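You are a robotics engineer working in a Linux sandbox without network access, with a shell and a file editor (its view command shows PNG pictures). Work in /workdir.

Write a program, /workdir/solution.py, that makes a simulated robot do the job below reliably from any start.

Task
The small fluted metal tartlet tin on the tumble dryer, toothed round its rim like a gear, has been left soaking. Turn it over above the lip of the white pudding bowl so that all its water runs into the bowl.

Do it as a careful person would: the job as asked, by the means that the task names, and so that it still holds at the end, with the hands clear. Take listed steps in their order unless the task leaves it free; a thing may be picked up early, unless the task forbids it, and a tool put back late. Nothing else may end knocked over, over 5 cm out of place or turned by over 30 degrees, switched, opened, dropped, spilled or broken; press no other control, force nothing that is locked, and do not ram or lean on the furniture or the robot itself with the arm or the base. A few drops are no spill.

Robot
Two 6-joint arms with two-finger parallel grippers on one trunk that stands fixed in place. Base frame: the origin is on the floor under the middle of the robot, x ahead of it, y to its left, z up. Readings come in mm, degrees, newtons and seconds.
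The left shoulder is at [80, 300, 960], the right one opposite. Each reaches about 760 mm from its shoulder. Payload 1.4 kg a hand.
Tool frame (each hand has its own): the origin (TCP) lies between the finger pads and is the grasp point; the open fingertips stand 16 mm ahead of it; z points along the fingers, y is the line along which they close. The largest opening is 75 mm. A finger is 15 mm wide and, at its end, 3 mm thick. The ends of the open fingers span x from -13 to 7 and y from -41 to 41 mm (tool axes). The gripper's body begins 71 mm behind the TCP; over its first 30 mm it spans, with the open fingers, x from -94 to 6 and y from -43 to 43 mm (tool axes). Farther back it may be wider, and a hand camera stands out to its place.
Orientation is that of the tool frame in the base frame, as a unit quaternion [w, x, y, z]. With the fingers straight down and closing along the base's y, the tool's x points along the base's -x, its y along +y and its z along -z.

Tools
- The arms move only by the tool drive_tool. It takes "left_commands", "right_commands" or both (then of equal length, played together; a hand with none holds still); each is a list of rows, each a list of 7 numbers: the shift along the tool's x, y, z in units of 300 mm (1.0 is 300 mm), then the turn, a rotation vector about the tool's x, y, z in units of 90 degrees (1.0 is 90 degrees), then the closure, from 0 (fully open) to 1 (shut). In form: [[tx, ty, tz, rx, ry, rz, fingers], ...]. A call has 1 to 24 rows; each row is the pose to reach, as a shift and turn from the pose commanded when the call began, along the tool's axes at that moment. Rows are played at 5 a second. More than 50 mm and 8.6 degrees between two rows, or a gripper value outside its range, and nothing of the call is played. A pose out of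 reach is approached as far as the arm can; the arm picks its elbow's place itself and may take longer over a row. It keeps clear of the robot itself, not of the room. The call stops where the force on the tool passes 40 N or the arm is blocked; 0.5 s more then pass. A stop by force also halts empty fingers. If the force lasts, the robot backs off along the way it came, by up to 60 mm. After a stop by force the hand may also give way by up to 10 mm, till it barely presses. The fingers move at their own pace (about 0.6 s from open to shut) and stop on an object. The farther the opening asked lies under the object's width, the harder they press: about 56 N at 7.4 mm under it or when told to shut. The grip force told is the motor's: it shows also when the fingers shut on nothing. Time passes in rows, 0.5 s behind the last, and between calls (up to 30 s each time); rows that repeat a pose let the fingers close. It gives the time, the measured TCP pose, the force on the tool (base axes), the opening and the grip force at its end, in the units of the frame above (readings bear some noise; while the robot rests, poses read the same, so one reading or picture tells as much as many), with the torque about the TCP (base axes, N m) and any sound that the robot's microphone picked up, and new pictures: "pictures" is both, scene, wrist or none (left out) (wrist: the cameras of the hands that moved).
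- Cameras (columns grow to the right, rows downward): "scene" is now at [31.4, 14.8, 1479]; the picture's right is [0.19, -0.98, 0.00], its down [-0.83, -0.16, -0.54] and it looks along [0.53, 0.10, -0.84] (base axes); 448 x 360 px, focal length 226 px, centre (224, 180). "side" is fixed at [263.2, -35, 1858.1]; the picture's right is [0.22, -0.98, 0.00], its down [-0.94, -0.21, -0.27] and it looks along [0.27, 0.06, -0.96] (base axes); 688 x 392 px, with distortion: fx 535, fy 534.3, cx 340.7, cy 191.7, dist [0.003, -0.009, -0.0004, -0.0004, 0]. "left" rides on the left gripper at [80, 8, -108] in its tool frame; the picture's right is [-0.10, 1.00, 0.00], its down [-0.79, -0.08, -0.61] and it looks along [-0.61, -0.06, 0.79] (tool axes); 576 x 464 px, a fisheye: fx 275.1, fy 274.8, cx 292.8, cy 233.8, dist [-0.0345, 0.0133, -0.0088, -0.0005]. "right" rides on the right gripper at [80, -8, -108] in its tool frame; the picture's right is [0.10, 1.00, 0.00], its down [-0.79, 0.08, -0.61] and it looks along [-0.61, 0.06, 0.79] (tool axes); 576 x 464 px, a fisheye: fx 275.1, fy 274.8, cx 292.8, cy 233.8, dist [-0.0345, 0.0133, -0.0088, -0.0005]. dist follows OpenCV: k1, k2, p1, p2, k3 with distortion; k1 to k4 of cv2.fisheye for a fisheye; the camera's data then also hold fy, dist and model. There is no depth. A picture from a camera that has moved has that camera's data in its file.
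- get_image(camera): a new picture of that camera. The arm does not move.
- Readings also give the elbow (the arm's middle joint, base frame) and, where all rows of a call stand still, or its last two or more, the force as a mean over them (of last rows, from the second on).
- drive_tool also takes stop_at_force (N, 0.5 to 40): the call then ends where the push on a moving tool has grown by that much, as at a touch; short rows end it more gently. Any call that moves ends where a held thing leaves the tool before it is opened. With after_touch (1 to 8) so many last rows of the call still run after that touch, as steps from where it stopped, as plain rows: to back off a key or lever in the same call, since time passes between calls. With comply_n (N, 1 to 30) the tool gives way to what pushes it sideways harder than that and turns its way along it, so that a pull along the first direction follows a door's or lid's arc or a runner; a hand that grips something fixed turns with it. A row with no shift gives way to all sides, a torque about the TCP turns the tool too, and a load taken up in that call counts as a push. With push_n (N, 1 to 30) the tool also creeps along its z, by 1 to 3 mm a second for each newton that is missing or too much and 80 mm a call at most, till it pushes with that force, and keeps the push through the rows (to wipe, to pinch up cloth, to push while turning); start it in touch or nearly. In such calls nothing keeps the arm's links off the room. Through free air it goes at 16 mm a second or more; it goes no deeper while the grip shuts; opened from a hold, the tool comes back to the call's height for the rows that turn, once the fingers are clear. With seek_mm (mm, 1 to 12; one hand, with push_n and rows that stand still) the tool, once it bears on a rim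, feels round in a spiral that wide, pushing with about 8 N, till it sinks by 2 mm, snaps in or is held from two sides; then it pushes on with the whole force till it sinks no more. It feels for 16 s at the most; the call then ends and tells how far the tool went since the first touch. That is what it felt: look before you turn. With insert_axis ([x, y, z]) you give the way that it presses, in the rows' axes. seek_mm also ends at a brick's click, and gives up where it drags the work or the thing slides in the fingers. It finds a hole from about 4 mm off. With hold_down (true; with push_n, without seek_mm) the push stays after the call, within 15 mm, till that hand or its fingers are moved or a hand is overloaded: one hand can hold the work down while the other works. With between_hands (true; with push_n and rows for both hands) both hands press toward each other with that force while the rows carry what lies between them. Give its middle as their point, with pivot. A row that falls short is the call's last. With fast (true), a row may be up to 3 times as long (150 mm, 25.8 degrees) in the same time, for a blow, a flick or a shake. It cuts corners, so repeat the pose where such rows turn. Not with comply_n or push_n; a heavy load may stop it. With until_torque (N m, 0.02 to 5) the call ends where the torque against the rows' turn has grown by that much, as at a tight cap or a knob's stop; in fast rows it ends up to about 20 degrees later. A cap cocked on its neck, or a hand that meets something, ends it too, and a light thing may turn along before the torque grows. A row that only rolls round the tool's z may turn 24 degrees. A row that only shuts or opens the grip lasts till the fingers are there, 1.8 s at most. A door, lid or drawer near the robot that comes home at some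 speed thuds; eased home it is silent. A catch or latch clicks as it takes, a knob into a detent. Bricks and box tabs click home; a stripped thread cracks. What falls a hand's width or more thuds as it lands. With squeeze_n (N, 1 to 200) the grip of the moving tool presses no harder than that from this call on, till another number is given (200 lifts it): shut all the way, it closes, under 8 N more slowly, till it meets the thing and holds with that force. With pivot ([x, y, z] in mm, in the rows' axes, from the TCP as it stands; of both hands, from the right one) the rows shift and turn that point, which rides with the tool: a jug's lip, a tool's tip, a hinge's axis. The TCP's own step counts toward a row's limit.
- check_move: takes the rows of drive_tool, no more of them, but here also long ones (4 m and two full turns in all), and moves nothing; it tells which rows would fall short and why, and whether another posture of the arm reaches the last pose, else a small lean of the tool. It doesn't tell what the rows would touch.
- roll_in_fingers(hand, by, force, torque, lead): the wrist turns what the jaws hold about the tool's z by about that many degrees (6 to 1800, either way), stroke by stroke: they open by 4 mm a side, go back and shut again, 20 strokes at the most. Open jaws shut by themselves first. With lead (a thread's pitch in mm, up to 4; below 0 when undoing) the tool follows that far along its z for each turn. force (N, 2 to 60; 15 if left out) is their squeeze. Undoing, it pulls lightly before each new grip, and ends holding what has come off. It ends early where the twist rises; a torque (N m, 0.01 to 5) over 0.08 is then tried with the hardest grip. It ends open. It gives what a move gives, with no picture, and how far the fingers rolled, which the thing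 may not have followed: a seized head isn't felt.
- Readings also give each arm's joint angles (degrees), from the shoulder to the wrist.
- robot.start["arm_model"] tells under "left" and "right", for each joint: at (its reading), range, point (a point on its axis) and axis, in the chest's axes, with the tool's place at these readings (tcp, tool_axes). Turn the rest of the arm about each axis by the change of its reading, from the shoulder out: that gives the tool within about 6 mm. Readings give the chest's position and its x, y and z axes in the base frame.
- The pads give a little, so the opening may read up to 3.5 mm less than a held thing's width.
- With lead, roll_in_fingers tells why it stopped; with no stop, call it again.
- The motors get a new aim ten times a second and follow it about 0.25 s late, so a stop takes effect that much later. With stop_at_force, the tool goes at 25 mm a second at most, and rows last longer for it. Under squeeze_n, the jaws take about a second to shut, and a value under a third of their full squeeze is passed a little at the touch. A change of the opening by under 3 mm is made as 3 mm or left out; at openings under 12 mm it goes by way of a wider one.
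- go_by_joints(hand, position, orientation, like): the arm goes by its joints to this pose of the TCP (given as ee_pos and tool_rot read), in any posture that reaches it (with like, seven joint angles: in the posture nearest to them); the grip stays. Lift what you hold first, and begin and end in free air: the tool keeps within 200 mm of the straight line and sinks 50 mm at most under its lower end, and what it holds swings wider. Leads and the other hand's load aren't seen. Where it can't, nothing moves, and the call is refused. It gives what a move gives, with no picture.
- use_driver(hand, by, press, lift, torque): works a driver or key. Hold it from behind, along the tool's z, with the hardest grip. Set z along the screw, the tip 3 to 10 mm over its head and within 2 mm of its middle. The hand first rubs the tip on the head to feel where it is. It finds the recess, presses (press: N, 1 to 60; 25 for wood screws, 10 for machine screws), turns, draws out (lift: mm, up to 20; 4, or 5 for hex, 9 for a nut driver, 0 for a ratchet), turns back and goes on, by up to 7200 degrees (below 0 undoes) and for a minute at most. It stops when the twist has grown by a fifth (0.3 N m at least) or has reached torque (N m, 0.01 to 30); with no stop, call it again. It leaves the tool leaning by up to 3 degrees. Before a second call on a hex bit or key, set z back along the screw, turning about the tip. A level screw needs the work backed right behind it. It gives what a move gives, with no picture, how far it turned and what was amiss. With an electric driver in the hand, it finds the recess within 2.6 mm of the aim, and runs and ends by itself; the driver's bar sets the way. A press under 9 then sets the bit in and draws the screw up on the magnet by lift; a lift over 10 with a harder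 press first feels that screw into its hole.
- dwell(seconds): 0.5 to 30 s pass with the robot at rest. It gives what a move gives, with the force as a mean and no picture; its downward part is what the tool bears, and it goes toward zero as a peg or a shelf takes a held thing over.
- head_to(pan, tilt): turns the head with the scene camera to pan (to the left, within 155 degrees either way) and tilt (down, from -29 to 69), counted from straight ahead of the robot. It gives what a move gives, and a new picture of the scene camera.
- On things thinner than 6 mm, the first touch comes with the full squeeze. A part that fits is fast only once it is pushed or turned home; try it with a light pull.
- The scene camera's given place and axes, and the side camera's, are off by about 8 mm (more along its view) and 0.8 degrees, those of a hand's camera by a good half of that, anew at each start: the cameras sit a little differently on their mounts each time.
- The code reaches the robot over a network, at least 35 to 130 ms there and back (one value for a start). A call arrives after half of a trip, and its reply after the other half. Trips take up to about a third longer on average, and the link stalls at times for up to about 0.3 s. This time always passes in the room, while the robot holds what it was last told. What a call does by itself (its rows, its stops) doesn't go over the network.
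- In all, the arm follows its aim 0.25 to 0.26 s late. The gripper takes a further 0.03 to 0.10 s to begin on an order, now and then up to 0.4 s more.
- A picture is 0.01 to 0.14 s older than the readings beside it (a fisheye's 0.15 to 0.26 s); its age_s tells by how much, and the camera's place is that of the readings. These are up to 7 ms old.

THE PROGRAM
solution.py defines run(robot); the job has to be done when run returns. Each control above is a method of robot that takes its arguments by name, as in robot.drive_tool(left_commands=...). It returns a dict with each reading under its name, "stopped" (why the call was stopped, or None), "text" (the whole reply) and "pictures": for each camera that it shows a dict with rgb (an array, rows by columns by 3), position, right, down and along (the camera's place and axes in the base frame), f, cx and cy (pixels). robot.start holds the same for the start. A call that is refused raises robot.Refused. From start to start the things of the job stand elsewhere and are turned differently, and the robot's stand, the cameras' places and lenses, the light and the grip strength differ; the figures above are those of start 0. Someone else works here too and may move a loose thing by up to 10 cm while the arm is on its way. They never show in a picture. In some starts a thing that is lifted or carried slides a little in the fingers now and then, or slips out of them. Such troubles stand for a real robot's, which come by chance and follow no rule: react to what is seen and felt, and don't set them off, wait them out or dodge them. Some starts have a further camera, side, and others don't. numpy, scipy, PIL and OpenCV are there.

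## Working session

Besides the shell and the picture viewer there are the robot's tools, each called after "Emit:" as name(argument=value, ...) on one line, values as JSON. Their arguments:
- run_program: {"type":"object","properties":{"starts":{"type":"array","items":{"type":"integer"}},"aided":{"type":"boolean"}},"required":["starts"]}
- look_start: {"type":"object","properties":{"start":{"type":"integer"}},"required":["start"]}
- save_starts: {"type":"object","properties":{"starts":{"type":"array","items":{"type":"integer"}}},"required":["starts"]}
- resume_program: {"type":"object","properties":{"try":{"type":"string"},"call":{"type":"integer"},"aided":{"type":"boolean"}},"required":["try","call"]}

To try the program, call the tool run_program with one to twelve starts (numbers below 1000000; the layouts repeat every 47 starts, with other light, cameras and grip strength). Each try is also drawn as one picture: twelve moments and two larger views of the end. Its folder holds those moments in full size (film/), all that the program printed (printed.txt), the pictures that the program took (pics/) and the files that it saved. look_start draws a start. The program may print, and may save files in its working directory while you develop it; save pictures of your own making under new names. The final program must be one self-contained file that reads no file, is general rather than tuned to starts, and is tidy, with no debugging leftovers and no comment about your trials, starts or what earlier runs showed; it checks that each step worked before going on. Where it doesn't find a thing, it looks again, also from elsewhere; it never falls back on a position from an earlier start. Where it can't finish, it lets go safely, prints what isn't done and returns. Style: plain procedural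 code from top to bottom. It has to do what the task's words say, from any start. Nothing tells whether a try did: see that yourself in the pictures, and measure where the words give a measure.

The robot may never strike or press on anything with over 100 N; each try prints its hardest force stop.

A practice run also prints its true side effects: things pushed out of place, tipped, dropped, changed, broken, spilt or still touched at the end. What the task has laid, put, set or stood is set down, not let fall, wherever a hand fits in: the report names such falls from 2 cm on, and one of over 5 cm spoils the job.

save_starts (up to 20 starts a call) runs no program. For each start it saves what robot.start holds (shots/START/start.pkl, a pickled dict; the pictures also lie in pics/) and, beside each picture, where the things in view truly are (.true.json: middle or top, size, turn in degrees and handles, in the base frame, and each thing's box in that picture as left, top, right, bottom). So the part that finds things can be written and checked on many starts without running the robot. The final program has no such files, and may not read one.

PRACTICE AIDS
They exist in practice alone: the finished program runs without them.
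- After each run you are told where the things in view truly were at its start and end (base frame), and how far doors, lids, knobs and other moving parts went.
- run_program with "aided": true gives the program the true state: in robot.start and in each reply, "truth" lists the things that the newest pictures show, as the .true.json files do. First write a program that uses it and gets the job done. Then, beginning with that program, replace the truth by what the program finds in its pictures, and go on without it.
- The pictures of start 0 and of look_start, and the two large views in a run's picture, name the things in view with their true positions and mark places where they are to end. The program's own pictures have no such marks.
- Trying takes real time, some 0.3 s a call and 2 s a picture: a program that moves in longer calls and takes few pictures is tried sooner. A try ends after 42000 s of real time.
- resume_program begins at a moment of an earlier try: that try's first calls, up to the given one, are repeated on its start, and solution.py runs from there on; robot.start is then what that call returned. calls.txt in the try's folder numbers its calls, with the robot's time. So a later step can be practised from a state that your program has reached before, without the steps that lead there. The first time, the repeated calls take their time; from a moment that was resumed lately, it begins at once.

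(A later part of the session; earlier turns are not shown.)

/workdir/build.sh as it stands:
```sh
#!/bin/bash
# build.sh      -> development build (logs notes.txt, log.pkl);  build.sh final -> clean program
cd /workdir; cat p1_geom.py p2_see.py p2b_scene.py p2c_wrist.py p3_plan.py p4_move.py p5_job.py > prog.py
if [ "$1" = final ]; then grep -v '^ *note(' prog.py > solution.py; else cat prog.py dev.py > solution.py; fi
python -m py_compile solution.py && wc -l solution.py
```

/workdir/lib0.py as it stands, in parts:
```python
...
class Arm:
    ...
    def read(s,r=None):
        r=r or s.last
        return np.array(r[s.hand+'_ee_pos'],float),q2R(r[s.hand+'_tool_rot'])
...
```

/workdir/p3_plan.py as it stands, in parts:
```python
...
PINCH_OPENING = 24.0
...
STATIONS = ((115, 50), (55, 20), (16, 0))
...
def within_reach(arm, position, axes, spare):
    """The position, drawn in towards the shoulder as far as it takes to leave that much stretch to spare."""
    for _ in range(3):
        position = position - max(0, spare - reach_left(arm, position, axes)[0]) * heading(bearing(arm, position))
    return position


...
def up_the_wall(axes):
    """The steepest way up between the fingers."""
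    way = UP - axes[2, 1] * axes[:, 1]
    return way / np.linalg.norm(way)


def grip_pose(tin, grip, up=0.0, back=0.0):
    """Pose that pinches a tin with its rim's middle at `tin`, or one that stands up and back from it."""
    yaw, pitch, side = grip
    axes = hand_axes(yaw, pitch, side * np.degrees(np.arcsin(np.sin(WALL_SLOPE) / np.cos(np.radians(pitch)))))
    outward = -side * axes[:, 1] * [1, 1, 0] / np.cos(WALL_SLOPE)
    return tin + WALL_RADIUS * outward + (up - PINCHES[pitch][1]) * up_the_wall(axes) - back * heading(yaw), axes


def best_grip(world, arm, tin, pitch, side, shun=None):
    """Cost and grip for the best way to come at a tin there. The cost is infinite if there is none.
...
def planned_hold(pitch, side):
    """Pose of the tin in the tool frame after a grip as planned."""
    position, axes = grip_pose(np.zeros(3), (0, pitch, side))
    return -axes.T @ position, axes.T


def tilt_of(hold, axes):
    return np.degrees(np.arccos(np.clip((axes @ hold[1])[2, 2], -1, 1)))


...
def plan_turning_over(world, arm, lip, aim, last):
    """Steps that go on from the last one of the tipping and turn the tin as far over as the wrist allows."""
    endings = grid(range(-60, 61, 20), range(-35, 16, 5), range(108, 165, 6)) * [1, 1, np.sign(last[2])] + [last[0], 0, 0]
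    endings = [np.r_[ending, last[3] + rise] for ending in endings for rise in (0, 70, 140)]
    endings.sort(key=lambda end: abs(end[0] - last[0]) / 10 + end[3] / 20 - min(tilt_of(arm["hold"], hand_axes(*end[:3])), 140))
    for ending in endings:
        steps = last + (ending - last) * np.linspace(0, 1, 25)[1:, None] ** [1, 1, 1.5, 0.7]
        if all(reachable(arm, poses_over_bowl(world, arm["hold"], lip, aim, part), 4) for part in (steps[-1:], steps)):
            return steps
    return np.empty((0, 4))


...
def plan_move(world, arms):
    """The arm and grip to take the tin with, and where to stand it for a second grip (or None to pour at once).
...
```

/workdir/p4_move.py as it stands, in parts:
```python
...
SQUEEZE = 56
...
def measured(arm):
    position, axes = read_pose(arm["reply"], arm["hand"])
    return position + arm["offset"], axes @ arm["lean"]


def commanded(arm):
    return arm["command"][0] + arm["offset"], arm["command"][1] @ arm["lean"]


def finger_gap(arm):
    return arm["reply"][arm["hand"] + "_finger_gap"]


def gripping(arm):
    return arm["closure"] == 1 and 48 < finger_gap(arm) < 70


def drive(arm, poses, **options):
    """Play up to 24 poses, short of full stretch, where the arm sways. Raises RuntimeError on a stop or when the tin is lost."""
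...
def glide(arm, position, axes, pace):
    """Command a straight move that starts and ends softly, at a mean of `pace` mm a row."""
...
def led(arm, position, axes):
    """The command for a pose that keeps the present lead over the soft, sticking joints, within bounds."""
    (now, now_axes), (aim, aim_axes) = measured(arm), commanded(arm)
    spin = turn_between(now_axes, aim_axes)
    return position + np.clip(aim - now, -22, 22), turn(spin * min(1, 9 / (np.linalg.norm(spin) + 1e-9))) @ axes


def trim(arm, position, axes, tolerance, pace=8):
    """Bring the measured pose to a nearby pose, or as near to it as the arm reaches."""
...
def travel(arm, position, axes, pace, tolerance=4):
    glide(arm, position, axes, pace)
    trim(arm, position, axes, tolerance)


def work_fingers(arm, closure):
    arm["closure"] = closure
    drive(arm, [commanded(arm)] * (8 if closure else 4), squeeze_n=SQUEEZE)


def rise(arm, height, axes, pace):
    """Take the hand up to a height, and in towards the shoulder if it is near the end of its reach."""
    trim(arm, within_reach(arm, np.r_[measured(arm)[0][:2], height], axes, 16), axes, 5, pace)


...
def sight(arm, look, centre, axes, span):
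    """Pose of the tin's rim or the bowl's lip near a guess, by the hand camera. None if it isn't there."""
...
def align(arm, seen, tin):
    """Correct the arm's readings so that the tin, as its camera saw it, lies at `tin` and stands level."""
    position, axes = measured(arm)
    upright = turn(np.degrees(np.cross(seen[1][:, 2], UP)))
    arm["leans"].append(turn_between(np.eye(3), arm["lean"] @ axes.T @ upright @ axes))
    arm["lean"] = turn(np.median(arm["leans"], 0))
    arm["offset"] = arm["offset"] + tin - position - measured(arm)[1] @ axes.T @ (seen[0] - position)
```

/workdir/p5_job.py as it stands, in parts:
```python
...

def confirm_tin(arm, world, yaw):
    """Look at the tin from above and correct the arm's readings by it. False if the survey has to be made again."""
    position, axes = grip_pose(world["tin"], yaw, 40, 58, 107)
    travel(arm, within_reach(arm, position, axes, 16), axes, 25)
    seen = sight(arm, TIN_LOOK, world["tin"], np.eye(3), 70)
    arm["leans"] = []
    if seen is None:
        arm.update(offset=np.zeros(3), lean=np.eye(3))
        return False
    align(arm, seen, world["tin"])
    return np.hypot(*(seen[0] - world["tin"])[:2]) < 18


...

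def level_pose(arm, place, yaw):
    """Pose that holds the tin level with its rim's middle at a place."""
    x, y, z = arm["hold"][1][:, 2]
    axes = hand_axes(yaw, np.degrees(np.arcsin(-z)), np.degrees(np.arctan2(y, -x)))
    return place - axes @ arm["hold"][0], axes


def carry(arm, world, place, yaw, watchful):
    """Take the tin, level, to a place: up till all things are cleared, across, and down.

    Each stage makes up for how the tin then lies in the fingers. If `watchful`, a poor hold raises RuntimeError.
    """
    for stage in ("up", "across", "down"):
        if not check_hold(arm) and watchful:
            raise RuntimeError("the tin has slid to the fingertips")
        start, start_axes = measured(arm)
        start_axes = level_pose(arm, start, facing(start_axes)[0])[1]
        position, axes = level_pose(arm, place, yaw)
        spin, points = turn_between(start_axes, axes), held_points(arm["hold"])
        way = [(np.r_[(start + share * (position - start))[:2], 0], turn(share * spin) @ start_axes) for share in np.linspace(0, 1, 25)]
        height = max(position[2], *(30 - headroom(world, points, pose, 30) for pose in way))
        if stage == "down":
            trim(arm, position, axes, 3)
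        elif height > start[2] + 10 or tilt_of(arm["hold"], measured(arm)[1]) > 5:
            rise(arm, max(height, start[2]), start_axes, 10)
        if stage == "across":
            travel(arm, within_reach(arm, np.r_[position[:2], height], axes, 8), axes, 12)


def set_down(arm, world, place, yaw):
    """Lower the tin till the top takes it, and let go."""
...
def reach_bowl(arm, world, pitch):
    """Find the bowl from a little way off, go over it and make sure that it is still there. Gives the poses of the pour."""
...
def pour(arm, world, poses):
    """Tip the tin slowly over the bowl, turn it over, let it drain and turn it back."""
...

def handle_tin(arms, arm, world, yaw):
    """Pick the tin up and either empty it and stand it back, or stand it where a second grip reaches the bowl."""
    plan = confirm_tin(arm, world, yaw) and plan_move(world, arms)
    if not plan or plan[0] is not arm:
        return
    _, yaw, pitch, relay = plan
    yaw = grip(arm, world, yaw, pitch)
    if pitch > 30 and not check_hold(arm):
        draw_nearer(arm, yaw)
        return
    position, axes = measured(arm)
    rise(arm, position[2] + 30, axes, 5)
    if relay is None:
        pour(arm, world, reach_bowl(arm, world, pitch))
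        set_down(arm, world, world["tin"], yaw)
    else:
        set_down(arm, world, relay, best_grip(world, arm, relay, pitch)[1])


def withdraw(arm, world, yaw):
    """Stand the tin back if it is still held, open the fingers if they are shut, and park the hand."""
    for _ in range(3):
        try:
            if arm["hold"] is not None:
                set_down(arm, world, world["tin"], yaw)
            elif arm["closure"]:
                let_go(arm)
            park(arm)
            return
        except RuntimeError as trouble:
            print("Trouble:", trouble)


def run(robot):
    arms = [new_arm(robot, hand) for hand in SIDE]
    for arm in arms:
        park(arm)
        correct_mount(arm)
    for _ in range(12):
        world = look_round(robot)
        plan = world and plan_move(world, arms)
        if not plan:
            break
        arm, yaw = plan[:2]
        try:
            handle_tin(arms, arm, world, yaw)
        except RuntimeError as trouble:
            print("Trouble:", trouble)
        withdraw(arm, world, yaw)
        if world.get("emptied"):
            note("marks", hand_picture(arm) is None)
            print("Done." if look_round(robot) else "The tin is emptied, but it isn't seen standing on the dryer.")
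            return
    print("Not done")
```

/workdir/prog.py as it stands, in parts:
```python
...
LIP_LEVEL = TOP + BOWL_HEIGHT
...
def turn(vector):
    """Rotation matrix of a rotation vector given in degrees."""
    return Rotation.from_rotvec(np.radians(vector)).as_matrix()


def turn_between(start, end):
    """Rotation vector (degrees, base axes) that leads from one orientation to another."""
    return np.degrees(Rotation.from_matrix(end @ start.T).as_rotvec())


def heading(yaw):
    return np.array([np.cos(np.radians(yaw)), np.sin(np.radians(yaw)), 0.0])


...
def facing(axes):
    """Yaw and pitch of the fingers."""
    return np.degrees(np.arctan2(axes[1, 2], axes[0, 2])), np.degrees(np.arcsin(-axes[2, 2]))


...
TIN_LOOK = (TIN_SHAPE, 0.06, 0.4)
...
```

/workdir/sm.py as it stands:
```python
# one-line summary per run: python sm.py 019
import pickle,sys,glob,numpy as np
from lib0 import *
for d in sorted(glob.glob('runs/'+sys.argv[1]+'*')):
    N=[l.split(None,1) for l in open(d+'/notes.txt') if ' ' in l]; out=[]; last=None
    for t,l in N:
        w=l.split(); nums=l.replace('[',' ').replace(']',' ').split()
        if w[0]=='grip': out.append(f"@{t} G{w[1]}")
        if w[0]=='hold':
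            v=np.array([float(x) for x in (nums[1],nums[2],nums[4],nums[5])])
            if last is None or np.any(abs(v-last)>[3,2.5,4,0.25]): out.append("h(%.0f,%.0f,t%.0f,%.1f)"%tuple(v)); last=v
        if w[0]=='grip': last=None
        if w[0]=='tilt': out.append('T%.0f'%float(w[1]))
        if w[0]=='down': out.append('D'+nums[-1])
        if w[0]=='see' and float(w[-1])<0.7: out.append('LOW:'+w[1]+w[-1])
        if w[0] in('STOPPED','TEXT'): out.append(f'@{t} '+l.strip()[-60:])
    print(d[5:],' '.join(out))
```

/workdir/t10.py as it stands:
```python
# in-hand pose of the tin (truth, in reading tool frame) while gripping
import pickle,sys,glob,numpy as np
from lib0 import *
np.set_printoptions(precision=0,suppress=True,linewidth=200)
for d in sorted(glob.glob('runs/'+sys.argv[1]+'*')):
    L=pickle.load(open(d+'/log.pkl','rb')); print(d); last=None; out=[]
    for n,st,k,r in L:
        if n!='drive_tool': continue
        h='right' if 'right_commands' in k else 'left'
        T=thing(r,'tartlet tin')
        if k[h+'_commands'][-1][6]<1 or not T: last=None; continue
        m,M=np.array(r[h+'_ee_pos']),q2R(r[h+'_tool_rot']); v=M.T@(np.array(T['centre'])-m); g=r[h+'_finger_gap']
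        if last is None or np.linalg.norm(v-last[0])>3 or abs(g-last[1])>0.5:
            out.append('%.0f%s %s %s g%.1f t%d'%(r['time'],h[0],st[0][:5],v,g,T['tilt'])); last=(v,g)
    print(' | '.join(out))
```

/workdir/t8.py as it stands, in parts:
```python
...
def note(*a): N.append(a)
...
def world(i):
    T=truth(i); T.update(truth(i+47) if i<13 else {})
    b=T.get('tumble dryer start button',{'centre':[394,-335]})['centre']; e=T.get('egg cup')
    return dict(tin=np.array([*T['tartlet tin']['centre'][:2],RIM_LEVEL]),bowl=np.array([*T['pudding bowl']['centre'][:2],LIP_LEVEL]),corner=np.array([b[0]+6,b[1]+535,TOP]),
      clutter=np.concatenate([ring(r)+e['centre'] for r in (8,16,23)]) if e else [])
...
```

```bash
cd /workdir && python - <<'E'
s=open('p3_plan.py').read()
s=s.replace('*end[:3])), 140))','*end[:3])), 135))')
open('p3_plan.py','w').write(s)
s=open('p4_move.py').read()
s=s.replace('''    return arm["closure"] == 1 and 48 < finger_gap(arm) < 70''','''    return arm["closure"] == 1 and 0.7 < finger_gap(arm) < 15''')
s=s.replace('''def work_fingers(arm, closure):
    arm["closure"] = closure
    drive(arm, [commanded(arm)] * (8 if closure else 4), squeeze_n=SQUEEZE)
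''','''def work_fingers(arm, opening):
    arm["closure"] = 1 - opening / 75
    drive(arm, [commanded(arm)] * (4 if opening else 8), squeeze_n=SQUEEZE)
''')
open('p4_move.py','w').write(s)
s=open('p5_job.py').read()
a=s.index('def confirm_tin'); b=s.index('def level_pose')
s=s[:a]+'''def confirm_tin(arm, world, grip):
    """Look at the tin from above and correct the arm's readings by it. False if the survey has to be made again."""
    position, axes = grip_pose(world["tin"], (grip[0], 40, grip[2]), *STATIONS[0])
    travel(arm, within_reach(arm, position, axes, 16), axes, 25)
    seen = sight(arm, TIN_LOOK, world["tin"], np.eye(3), 70)
    arm["leans"] = []
    if seen is None:
        arm.update(offset=np.zeros(3), lean=np.eye(3))
        return False
    align(arm, seen, world["tin"])
    return np.hypot(*(seen[0] - world["tin"])[:2]) < 18


def approach(arm, tin, grip):
    """Lower one finger into the tin and the other outside its wall, looking again at each station."""
    work_fingers(arm, PINCH_OPENING)
    travel(arm, *grip_pose(tin, grip, *STATIONS[0]), 20, 6)
    for up, back in STATIONS[1:]:
        trim(arm, *grip_pose(tin, grip, up, back), 2)
        seen = sight(arm, TIN_LOOK, tin, np.eye(3), 50 if back else 30)
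        if seen is None or np.linalg.norm(seen[0] - tin) > 16:
            raise RuntimeError("the tin isn't where it was seen")
        align(arm, seen, tin)
    trim(arm, *grip_pose(tin, grip, *STATIONS[-1]), 2.5)
    trim(arm, *grip_pose(tin, grip), 1.5, 5)
    miss = turn([0, 0, -grip[0]]) @ (measured(arm)[0] - grip_pose(tin, grip)[0])
    note("miss", miss)
    if np.any(abs(miss) > [12, 7, 6]):
        raise RuntimeError("the fingers didn't get round the tin's wall")


def check_hold(arm):
    """Measure how the tin lies in the fingers. True if they still have enough of its wall between them."""
    position, axes = measured(arm)
    centre, pose = position + axes @ arm["hold"][0], axes @ arm["hold"][1]
    seen = sight(arm, TIN_LOOK, centre, pose, 30)
    if seen:
        swung = np.linalg.norm(turn_between(pose, seen[1])) > 5
        arm["hold"] = axes.T @ (seen[0] - position), axes.T @ (seen[1] if swung else pose)
    depth = arm["hold"][0] @ arm["hold"][1][:, 2]
    note("hold", np.array([np.linalg.norm(arm["hold"][0]), depth]), "tilt", tilt_of(arm["hold"], axes), finger_gap(arm))
    return depth > -7


def let_go(arm):
    """Open the fingers and draw them up out of the tin."""
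    arm["hold"] = None
    work_fingers(arm, PINCH_OPENING)
    position, axes = measured(arm)
    glide(arm, *led(arm, position + 70 * up_the_wall(axes) - 10 * heading(facing(axes)[0]), axes), 10)


def pinch(arm, world, grip):
    """Shut the fingers on the tin's wall, if possible on a flat of it rather than on a corner. Gives the grip."""
    for tries_left in (2, 1, 0):
        approach(arm, world["tin"], grip)
        work_fingers(arm, 0)
        if not gripping(arm):
            raise RuntimeError("the fingers shut beside the tin's wall")
        cost, other_grip = best_grip(world, arm, world["tin"], *grip[1:], shun=grip[0])
        note("grip", finger_gap(arm), cost, other_grip)
        if finger_gap(arm) < 3.5 or not tries_left or cost > 220:
            break
        let_go(arm)
        grip = other_grip
    position, axes = measured(arm)
    arm["hold"] = planned_hold(*grip[1:])[0], axes.T
    return grip


'''+s[b:]
a=s.index('def handle_tin'); b=s.index('def withdraw')
s=s[:a]+'''def handle_tin(arms, arm, world, grip):
    """Pick the tin up and either empty it and stand it back, or stand it where a second grip reaches the bowl."""
    plan = confirm_tin(arm, world, grip) and plan_move(world, arms)
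    if not plan or plan[0] is not arm:
        return
    _, grip, relay = plan
    yaw, pitch, side = pinch(arm, world, grip)
    if not check_hold(arm):
        raise RuntimeError("the fingers have too little of the tin's wall")
    position, axes = measured(arm)
    rise(arm, position[2] + 30, axes, 5)
    if relay is None:
        pour(arm, world, reach_bowl(arm, world, pitch))
        set_down(arm, world, world["tin"], yaw)
    else:
        set_down(arm, world, relay, best_grip(world, arm, relay, pitch, side)[1][0])


'''+s[b:]
s=s.replace('''            elif arm["closure"]:''','''            elif arm["closure"] == 1:''')
s=s.replace('''        arm, yaw = plan[:2]
        try:
            handle_tin(arms, arm, world, yaw)''','''        arm, grip, _ = plan
        try:
            handle_tin(arms, arm, world, grip)''').replace('withdraw(arm, world, yaw)\n        if','withdraw(arm, world, grip[0])\n        if')
s=s.replace('''        position, axes = level_pose(arm, place, yaw)
        place[2] = LIP_LEVEL''','''        yaw -= 20 * np.sign(arm["hold"][0][1])
        position, axes = level_pose(arm, place, yaw)
        place[2] = LIP_LEVEL''')
open('p5_job.py','w').write(s)
E
./build.sh
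```

```text
901 solution.py
```

Emit:
run_program(starts=[114,115,103], aided=true)

```text
start 114: the program ran to its end; ended at 165 s after 113 calls; force stops 0; side effects: none; picture: runs/021_start114/film.png
truly, at the start (base frame, mm): tartlet tin middle [443.0, 184.0, 863.0], turned 44.0 degrees; pudding bowl middle [560.0, -268.0, 880.0], turned 96.0 degrees; washing machine start button middle [414.0, 295.0, 760.0], slid to -0.0 (shut 0.0, open 2.0); tumble dryer start button middle [394.0, -335.0, 760.0], slid to -0.0 (shut 0.0, open 2.0); tumble dryer power button middle [394.0, -230.0, 760.0], slid to -0.0 (shut 0.0, open 2.0); washing machine power button middle [414.0, 400.0, 760.0], slid to -0.0 (shut 0.0, open 2.0); tumble dryer water tank middle [468.0, 108.0, 768.0], slid to 0.0 (shut 0.0, open 200.0); tumble dryer program dial middle [386.0, -75.0, 776.0], turned to -0.0 degrees (shut 0.0, open 315.0); washing machine program dial middle [406.0, 555.0, 776.0], turned to -0.0 degrees (shut 0.0, open 315.0); sock middle [669.0, 398.0, 855.0], its own corners (two of the hem, then the upper outer ends) [[526.0, 527.0, 859.0], [603.0, 336.0, 852.0], [850.0, 313.0, 853.0], [849.0, 393.0, 855.0]], the middle of its top edge [621.0, 418.0, 852.0], 100% lying open; egg cup middle [673.0, 100.0, 877.0], turned -180.0 degrees
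truly, at the end (base frame, mm): tartlet tin middle [449.0, 187.0, 863.0], turned 48.0 degrees; pudding bowl middle [560.0, -268.0, 880.0], turned 96.0 degrees; washing machine power button middle [414.0, 400.0, 760.0], slid to -0.0 (shut 0.0, open 2.0); tumble dryer start button middle [394.0, -335.0, 760.0], slid to -0.0 (shut 0.0, open 2.0); washing machine start button middle [414.0, 295.0, 760.0], slid to -0.0 (shut 0.0, open 2.0); washing machine program dial middle [406.0, 555.0, 776.0], turned to -0.0 degrees (shut 0.0, open 315.0); tumble dryer power button middle [394.0, -230.0, 760.0], slid to -0.0 (shut 0.0, open 2.0); sock middle [669.0, 398.0, 855.0], its own corners (two of the hem, then the upper outer ends) [[526.0, 527.0, 859.0], [603.0, 336.0, 852.0], [850.0, 313.0, 853.0], [849.0, 393.0, 855.0]], the middle of its top edge [621.0, 418.0, 852.0], 100% lying open; tumble dryer water tank middle [468.0, 108.0, 768.0], slid to 0.0 (shut 0.0, open 200.0); tumble dryer program dial middle [386.0, -75.0, 776.0], turned to -0.0 degrees (shut 0.0, open 315.0); sock middle [669.0, 668.0, 855.0], its own corners (two of the hem, then the upper outer ends) [[526.0, 797.0, 859.0], [603.0, 606.0, 852.0], [850.0, 583.0, 853.0], [849.0, 663.0, 855.0]], the middle of its top edge [621.0, 688.0, 852.0], 100% lying open; egg cup middle [673.0, 100.0, 877.0], turned -180.0 degrees
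truly, parts that move: washing machine start button slides from 0 (shut) to 2 (open) mm: -0 at the start, -0 to -0 on the way, -0 at the end; tumble dryer start button slides from 0 (shut) to 2 (open) mm: -0 at the start, -0 to -0 on the way, -0 at the end; tumble dryer power button slides from 0 (shut) to 2 (open) mm: -0 at the start, -0 to -0 on the way, -0 at the end; washing machine power button slides from 0 (shut) to 2 (open) mm: -0 at the start, -0 to -0 on the way, -0 at the end; tumble dryer water tank slides from 0 (shut) to 200 (open) mm: 0 at the start, 0 to 0 on the way, 0 at the end; tumble dryer program dial turns from 0 (shut) to 315 (open) degrees: -0 at the start, -0 to -0 on the way, -0 at the end; washing machine program dial turns from 0 (shut) to 315 (open) degrees: -0 at the start, -0 to -0 on the way, -0 at the end
Done.

start 115: the program ran to its end; ended at 144 s after 99 calls; force stops 0; side effects: none; picture: runs/021_start115/film.png
truly, at the start (base frame, mm): tartlet tin middle [626.0, 222.0, 863.0], turned 92.0 degrees; pudding bowl middle [497.0, -30.0, 880.0], turned 20.0 degrees; tumble dryer start button middle [394.0, -285.0, 760.0], slid to -0.0 (shut 0.0, open 2.0); washing machine start button middle [414.0, 345.0, 760.0], slid to -0.0 (shut 0.0, open 2.0); tumble dryer power button middle [394.0, -180.0, 760.0], slid to -0.0 (shut 0.0, open 2.0); washing machine power button middle [414.0, 450.0, 760.0], slid to -0.0 (shut 0.0, open 2.0); tumble dryer water tank middle [468.0, 158.0, 768.0], slid to 0.0 (shut 0.0, open 200.0); tumble dryer program dial middle [386.0, -25.0, 776.0], turned to -0.0 degrees (shut 0.0, open 315.0); sock middle [669.0, 448.0, 855.0], its own corners (two of the hem, then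 the upper outer ends) [[526.0, 577.0, 859.0], [603.0, 386.0, 852.0], [850.0, 363.0, 853.0], [849.0, 443.0, 855.0]], the middle of its top edge [621.0, 468.0, 852.0], 100% lying open; washing machine program dial middle [406.0, 605.0, 776.0], turned to -0.0 degrees (shut 0.0, open 315.0); egg cup middle [720.0, 254.0, 877.0], turned -180.0 degrees
truly, at the end (base frame, mm): tartlet tin middle [630.0, 224.0, 863.0], turned 68.0 degrees; pudding bowl middle [497.0, -30.0, 880.0], turned 20.0 degrees; washing machine power button middle [414.0, 450.0, 760.0], slid to -0.0 (shut 0.0, open 2.0); washing machine start button middle [414.0, 345.0, 760.0], slid to -0.0 (shut 0.0, open 2.0); tumble dryer start button middle [394.0, -285.0, 760.0], slid to -0.0 (shut 0.0, open 2.0); sock middle [669.0, 448.0, 855.0], its own corners (two of the hem, then the upper outer ends) [[526.0, 577.0, 859.0], [603.0, 386.0, 852.0], [850.0, 363.0, 853.0], [849.0, 443.0, 855.0]], the middle of its top edge [621.0, 468.0, 852.0], 100% lying open; washing machine program dial middle [406.0, 605.0, 776.0], turned to -0.0 degrees (shut 0.0, open 315.0); tumble dryer power button middle [394.0, -180.0, 760.0], slid to -0.0 (shut 0.0, open 2.0); tumble dryer water tank middle [468.0, 158.0, 768.0], slid to 0.0 (shut 0.0, open 200.0); egg cup middle [720.0, 254.0, 877.0], turned -180.0 degrees
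truly, parts that move: tumble dryer start button slides from 0 (shut) to 2 (open) mm: -0 at the start, -0 to -0 on the way, -0 at the end; washing machine start button slides from 0 (shut) to 2 (open) mm: -0 at the start, -0 to -0 on the way, -0 at the end; tumble dryer power button slides from 0 (shut) to 2 (open) mm: -0 at the start, -0 to -0 on the way, -0 at the end; washing machine power button slides from 0 (shut) to 2 (open) mm: -0 at the start, -0 to -0 on the way, -0 at the end; tumble dryer water tank slides from 0 (shut) to 200 (open) mm: 0 at the start, 0 to 0 on the way, 0 at the end; tumble dryer program dial turns from 0 (shut) to 315 (open) degrees: -0 at the start, -0 to -0 on the way, -0 at the end; washing machine program dial turns from 0 (shut) to 315 (open) degrees: -0 at the start, -0 to -0 on the way, -0 at the end
Trouble: the tin isn't where it was seen
Done.

start 103: the program ran to its end; ended at 209 s after 144 calls; force stops 0; side effects: none; picture: runs/021_start103/film.png
truly, at the start (base frame, mm): tartlet tin middle [715.0, 84.0, 863.0], turned 160.0 degrees; pudding bowl middle [784.0, -85.0, 880.0], turned -70.0 degrees; tumble dryer start button middle [344.0, -285.0, 760.0], slid to -0.0 (shut 0.0, open 2.0); washing machine start button middle [364.0, 345.0, 760.0], slid to -0.0 (shut 0.0, open 2.0); tumble dryer power button middle [344.0, -180.0, 760.0], slid to -0.0 (shut 0.0, open 2.0); tumble dryer water tank middle [418.0, 158.0, 768.0], slid to 0.0 (shut 0.0, open 200.0); washing machine power button middle [364.0, 450.0, 760.0], slid to -0.0 (shut 0.0, open 2.0); sock middle [619.0, 448.0, 855.0], its own corners (two of the hem, then the upper outer ends) [[476.0, 577.0, 859.0], [553.0, 386.0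, 852.0], [800.0, 363.0, 853.0], [799.0, 443.0, 855.0]], the middle of its top edge [571.0, 468.0, 852.0], 100% lying open; tumble dryer program dial middle [336.0, -25.0, 776.0], turned to -0.0 degrees (shut 0.0, open 315.0); washing machine program dial middle [356.0, 605.0, 776.0], turned to -0.0 degrees (shut 0.0, open 315.0)
truly, at the end (base frame, mm): tartlet tin middle [419.0, 75.0, 863.0], turned 140.0 degrees; pudding bowl middle [784.0, -85.0, 880.0], turned -70.0 degrees; sock middle [619.0, 448.0, 855.0], its own corners (two of the hem, then the upper outer ends) [[476.0, 577.0, 859.0], [553.0, 386.0, 852.0], [800.0, 363.0, 853.0], [799.0, 443.0, 855.0]], the middle of its top edge [571.0, 468.0, 852.0], 100% lying open; washing machine program dial middle [356.0, 605.0, 776.0], turned to -0.0 degrees (shut 0.0, open 315.0); tumble dryer water tank middle [418.0, 158.0, 768.0], slid to 0.0 (shut 0.0, open 200.0); sock middle [619.0, 718.0, 855.0], its own corners (two of the hem, then the upper outer ends) [[476.0, 847.0, 859.0], [553.0, 656.0, 852.0], [800.0, 633.0, 853.0], [799.0, 713.0, 855.0]], the middle of its top edge [571.0, 738.0, 852.0], 100% lying open
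truly, parts that move: tumble dryer start button slides from 0 (shut) to 2 (open) mm: -0 at the start, -0 to -0 on the way, -0 at the end; washing machine start button slides from 0 (shut) to 2 (open) mm: -0 at the start, -0 to -0 on the way, -0 at the end; tumble dryer power button slides from 0 (shut) to 2 (open) mm: -0 at the start, -0 to -0 on the way, -0 at the end; tumble dryer water tank slides from 0 (shut) to 200 (open) mm: 0 at the start, 0 to 0 on the way, 0 at the end; washing machine power button slides from 0 (shut) to 2 (open) mm: -0 at the start, -0 to -0 on the way, -0 at the end; tumble dryer program dial turns from 0 (shut) to 315 (open) degrees: -0 at the start, -0 to -0 on the way, -0 at the end; washing machine program dial turns from 0 (shut) to 315 (open) degrees: -0 at the start, -0 to -0 on the way, -0 at the end; tumble dryer door turns from 0 (shut) to 130 (open) degrees: 0 at the start, 0 to 0 on the way, 0 at the end
Done.
```

```bash
cd /workdir; python sm.py 021; grep -v "see \(check_hold\|measure_bowl\)" runs/021_start115/notes.txt | head -40; python t10.py 021
```

```text
021_start103 @56 G8.4 h(26,6,t6,8.4) h(26,5,t1,8.4) h(26,5,t0,8.1) D-0.5 @121 G1.8 h(27,-1,t0,1.8) T137 D1.1
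021_start114 @42 G7.2 @67 G1.8 h(26,4,t0,1.8) T133 D-1.2
021_start115 LOW:approach0.67 @54 G2.3 h(26,4,t0,2.3) h(27,5,t5,2.3) h(28,4,t0,2.3) T131 h(27,4,t1,2.0) D-0.1
10 survey (array([624., 224.]), array([504., -28.]), array([404., 268.]), 203)
10 plan 0.0 left (np.float64(-17.674479516893932), 45, 1) None
14 see confirm_tin tin d [  4.4 -10.9   5.9] turn [-2. -0. -0.] 0.71
14 plan 0.0 left (np.float64(-18.3573639426085), 45, 1) None
22 see approach tin d [ 20.2  -3.5 -17.4] turn [2.5 4.4 0. ] 0.72
29 survey (array([624., 220.]), array([504., -28.]), array([404., 268.]), 198)
29 plan 0.0 left (np.float64(-18.751692262485726), 45, 1) None
32 see confirm_tin tin d [-1.3  3.8  0.1] turn [0.5 0.1 0. ] 0.72
32 plan 0.0 left (np.float64(-18.477701251623174), 45, 1) None
42 see approach tin d [-1.   2.2  0.4] turn [-0.6 -0.7  0. ] 0.67
48 see approach tin d [-1.4  4.   0.3] turn [-0.7 -0.2  0. ] 0.76
52 miss [-1.   0.1 -0.8]
54 grip 2.3 10.0 (np.float64(-42.87264641079085), 45, 1)
54 hold [26.5  3.6] tilt 0.0 2.3
58 hold [26.6  3.6] tilt 0.38 2.3
61 hold [26.9  3.3] tilt 0.16 2.3
67 hold [27.   3.9] tilt 0.19 2.3
67 hold [26.9  4.1] tilt 0.19 2.3
67 hold [26.9  4.2] tilt 0.19 2.3
67 hold [26.9  5.4] tilt 5.11 2.3
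74 hold [27.6  3.8] tilt 0.15 2.3
76 hold [27.8  3.5] tilt 0.36 2.2
100 tilt 130.96 131.23
113 hold [27.4  4. ] tilt 1.25 2.0
113 hold [27.4  4. ] tilt 1.25 2.0
121 hold [27.4  3.9] tilt 0.22 2.0
124 hold [27.2  3.9] tilt 0.23 2.0
134 down [19.6 16.4 14.1 11.5  8.7  6.1  0.2  0.1 -0.2 -0.1]
143 marks False
144 survey (array([628., 228.]), array([504., -28.]), array([404., 268.]), 199)
144 end
runs/021_start103
56l handl [ 5. 15.  6.] g8.4 t5 | 62l handl [ 9. 16.  6.] g8.4 t1 | 69l handl [ 4. 16.  7.] g8.1 t3 | 121r handl [29.  8. 15.] g1.8 t3 | 131r handl [31. 13. 14.] g1.8 t2 | 134r handl [32. 17. 14.] g1.8 t3 | 146r handl [36. 15. 16.] g1.8 t14 | 147r handl [36. 20. 14.] g1.8 t29 | 149r handl [37. 23. 13.] g1.8 t44 | 151r handl [35. 27. 13.] g1.8 t59 | 153r handl [34. 31. 12.] g1.8 t74 | 154r handl [30. 35. 10.] g1.8 t86 | 156r handl [27. 38. 11.] g1.8 t94 | 160r handl [21. 38. 13.] g1.8 t124 | 161r handl [16. 38. 12.] g1.8 t137 | 168r handl [28. 37. 10.] g1.8 t88 | 173r handl [37. 27. 13.] g1.8 t44 | 177r handl [34. 16. 14.] g1.8 t2 | 182r handl [31. 12. 16.] g1.8 t4 | 186r handl [30.  8. 16.] g1.8 t3
runs/021_start114
42r handl [17. -0. 28.] g7.2 t3 | 67r handl [ 9.  1. 32.] g1.8 t2 | 79r handl [10.  7. 31.] g1.8 t2 | 83r handl [16. 14. 31.] g1.8 t1 | 89r handl [18. 16. 29.] g1.8 t1 | 98r handl [20. 22. 28.] g1.8 t27 | 100r handl [21. 26. 29.] g1.8 t41 | 101r handl [22. 30. 29.] g1.8 t56 | 103r handl [22. 35. 30.] g1.8 t71 | 105r handl [19. 39. 31.] g1.8 t84 | 107r handl [16. 41. 31.] g1.8 t92 | 108r handl [12. 42. 32.] g1.8 t105 | 110r handl [ 4. 43. 32.] g1.8 t118 | 112r handl [-1. 42. 34.] g1.8 t127 | 119r handl [17. 41. 30.] g1.8 t86 | 123r handl [21. 29. 28.] g1.8 t42 | 128r handl [19. 17. 30.] g1.8 t2 | 133r handl [ 9.  7. 31.] g1.8 t1 | 138r handl [ 8.  0. 32.]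 g1.8 t2
runs/021_start115
54l handl [10. 18. 23.] g2.3 t1 | 66l handl [16. 22. 24.] g2.3 t1 | 78l handl [16. 19. 25.] g2.2 t4 | 81l handl [16. 22. 25.] g2.2 t10 | 83l handl [15. 26. 24.] g2.2 t24 | 85l handl [15. 29. 25.] g2.2 t39 | 88l handl [11. 34. 25.] g2.2 t69 | 92l handl [ 7. 35. 26.] g2.2 t92 | 94l handl [ 3. 35. 27.] g2.2 t103 | 96l handl [-1. 33. 27.] g2.2 t117 | 104l handl [ 6. 37. 25.] g2.2 t84 | 109l handl [14. 31. 24.] g2.2 t40 | 113l handl [17. 20. 25.] g2.0 t4 | 118l handl [11. 19. 25.] g2.0 t4
```

View /workdir/runs/021_start114/film.png

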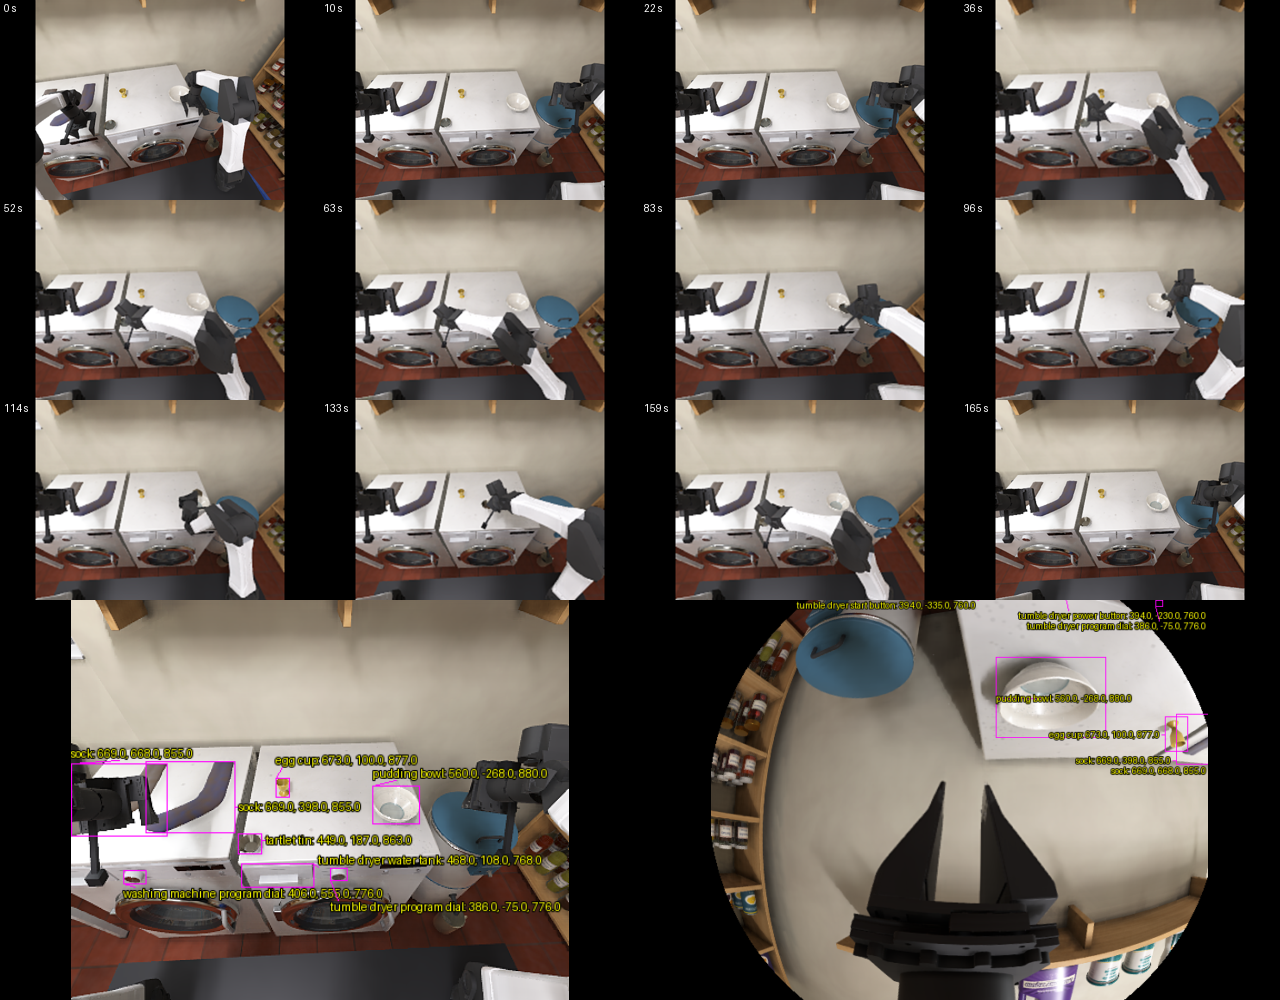

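```bash
cd /workdir && cat ov.py; for r in 021_start115 021_start114 021_start103; do echo $r; grep "see \(confirm\|approach\)\|miss\|grip" runs/$r/notes.txt; done; python ov.py 021_start115 0 1 2 3 4 5
```

```text
# overlay of logged locate calls: python ov.py RUN idx idx ...
import pickle,sys,glob
for f in ('p1_geom','p2_see','p2b_scene','p2c_wrist'): exec(open(f+'.py').read())
def locs(run): return [e for e in pickle.load(open(glob.glob('runs/'+run+'*')[0]+'/log.pkl','rb')) if e[0]=='locate']
def tile(k,out,size=400,text=''):
    cam=k['camera']; shape=BOWL_LOOK if k['lip'] else TIN_LOOK
    pts=project(cam,np.concatenate([l[0][::2] for l in vessel_lines(cam,shape,out[0],out[1])])); g=project(cam,vessel_lines(cam,shape,k['centre'],k['axes'])[0][0][::4])
    c=(pts.min(0)+pts.max(0))/2; r=max((pts.max(0)-pts.min(0)).max()*0.7,45); s=size/(2*r)
    M=np.array([[-s,0,size/2+s*c[0]],[0,-s,size*0.375+s*c[1]]]); im=cv2.warpAffine(cam['rgb'],M,(size,int(size*.75)),flags=cv2.INTER_CUBIC)
    for P,col in ((g,(0,120,255)),(pts,(255,0,0))):
        for p in P@M[:,:2].T+M[:,2]: cv2.circle(im,(int(round(p[0])),int(round(p[1]))),1,col,-1)
    cv2.putText(im,text+' %.2f'%out[2],(4,14),0,0.5,(0,160,0),2); return im
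def sheet(T,n=3,name='v/ov.png'):
    while len(T)%n: T.append(T[0]*0)
    cv2.imwrite(name,np.vstack([np.hstack(T[i:i+n]) for i in range(0,len(T),n)])[...,::-1])
if __name__=='__main__':
    L=locs(sys.argv[1]); sheet([tile(L[i][2],L[i][3],text=str(i)) for i in map(int,sys.argv[2:])])
021_start115
14 see confirm_tin tin d [  4.4 -10.9   5.9] turn [-2. -0. -0.] 0.71
22 see approach tin d [ 20.2  -3.5 -17.4] turn [2.5 4.4 0. ] 0.72
32 see confirm_tin tin d [-1.3  3.8  0.1] turn [0.5 0.1 0. ] 0.72
42 see approach tin d [-1.   2.2  0.4] turn [-0.6 -0.7  0. ] 0.67
48 see approach tin d [-1.4  4.   0.3] turn [-0.7 -0.2  0. ] 0.76
52 miss [-1.   0.1 -0.8]
54 grip 2.3 10.0 (np.float64(-42.87264641079085), 45, 1)
021_start114
15 see confirm_tin tin d [ 3.9 23.  22.1] turn [ 1.7 -4.9  0. ] 0.83
27 see confirm_tin tin d [ 0.6 -0.4  0.1] turn [-0.9 -1.2 -0. ] 0.79
34 see approach tin d [ 2.2 -0.8  0.5] turn [0.9 2.6 0. ] 0.77
37 see approach tin d [ 1.8 -0.7 -0.4] turn [1.5 1.5 0. ] 0.76
40 miss [ 0.3 -1.6  1.4]
42 grip 7.2 10.0 (np.float64(17.782512517061598), 45, 1)
53 see approach tin d [ 2.7  4.  -1. ] turn [ 2.9  2.3 -0. ] 0.78
59 see approach tin d [ 0.9 -1.5  1.5] turn [ 1.3  1.6 -0. ] 0.74
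64 miss [-0.4  0.5 -1.7]
67 grip 1.8 0.0 (np.float64(42.62344829870462), 45, 1)
021_start103
17 see confirm_tin tin d [14.6 17.5 -8.1] turn [3.8 2.8 0. ] 0.79
29 see confirm_tin tin d [-0.   9.9 -7.8] turn [4.  0.5 0. ] 0.81
40 see approach tin d [-3.  -0.7 -3.7] turn [-2.8  3.  -0. ] 0.73
46 see approach tin d [-1.3  1.   1. ] turn [-1.3  1.2  0. ] 0.88
53 miss [-0.2 -0.4 -3.3]
56 grip 8.4 237.0 (np.float64(-57.89588782119936), 35, 1)
96 see confirm_tin tin d [ 3.5 18.7 15.1] turn [ 0.5 -0.8  0. ] 0.81
106 see confirm_tin tin d [-0.3  1.3 -0.4] turn [ 1.5  1.1 -0. ] 0.76
114 see approach tin d [-4.5 -3.   2.2] turn [-0.1 -1.1 -0. ] 0.86
116 see approach tin d [ 2.7  1.3 -1. ] turn [-0.8  0.7  0. ] 0.98
119 miss [ 0.2 -0.8 -0.2]
121 grip 1.8 104.0 (np.float64(2.0021278340094923), 20, 1)
```

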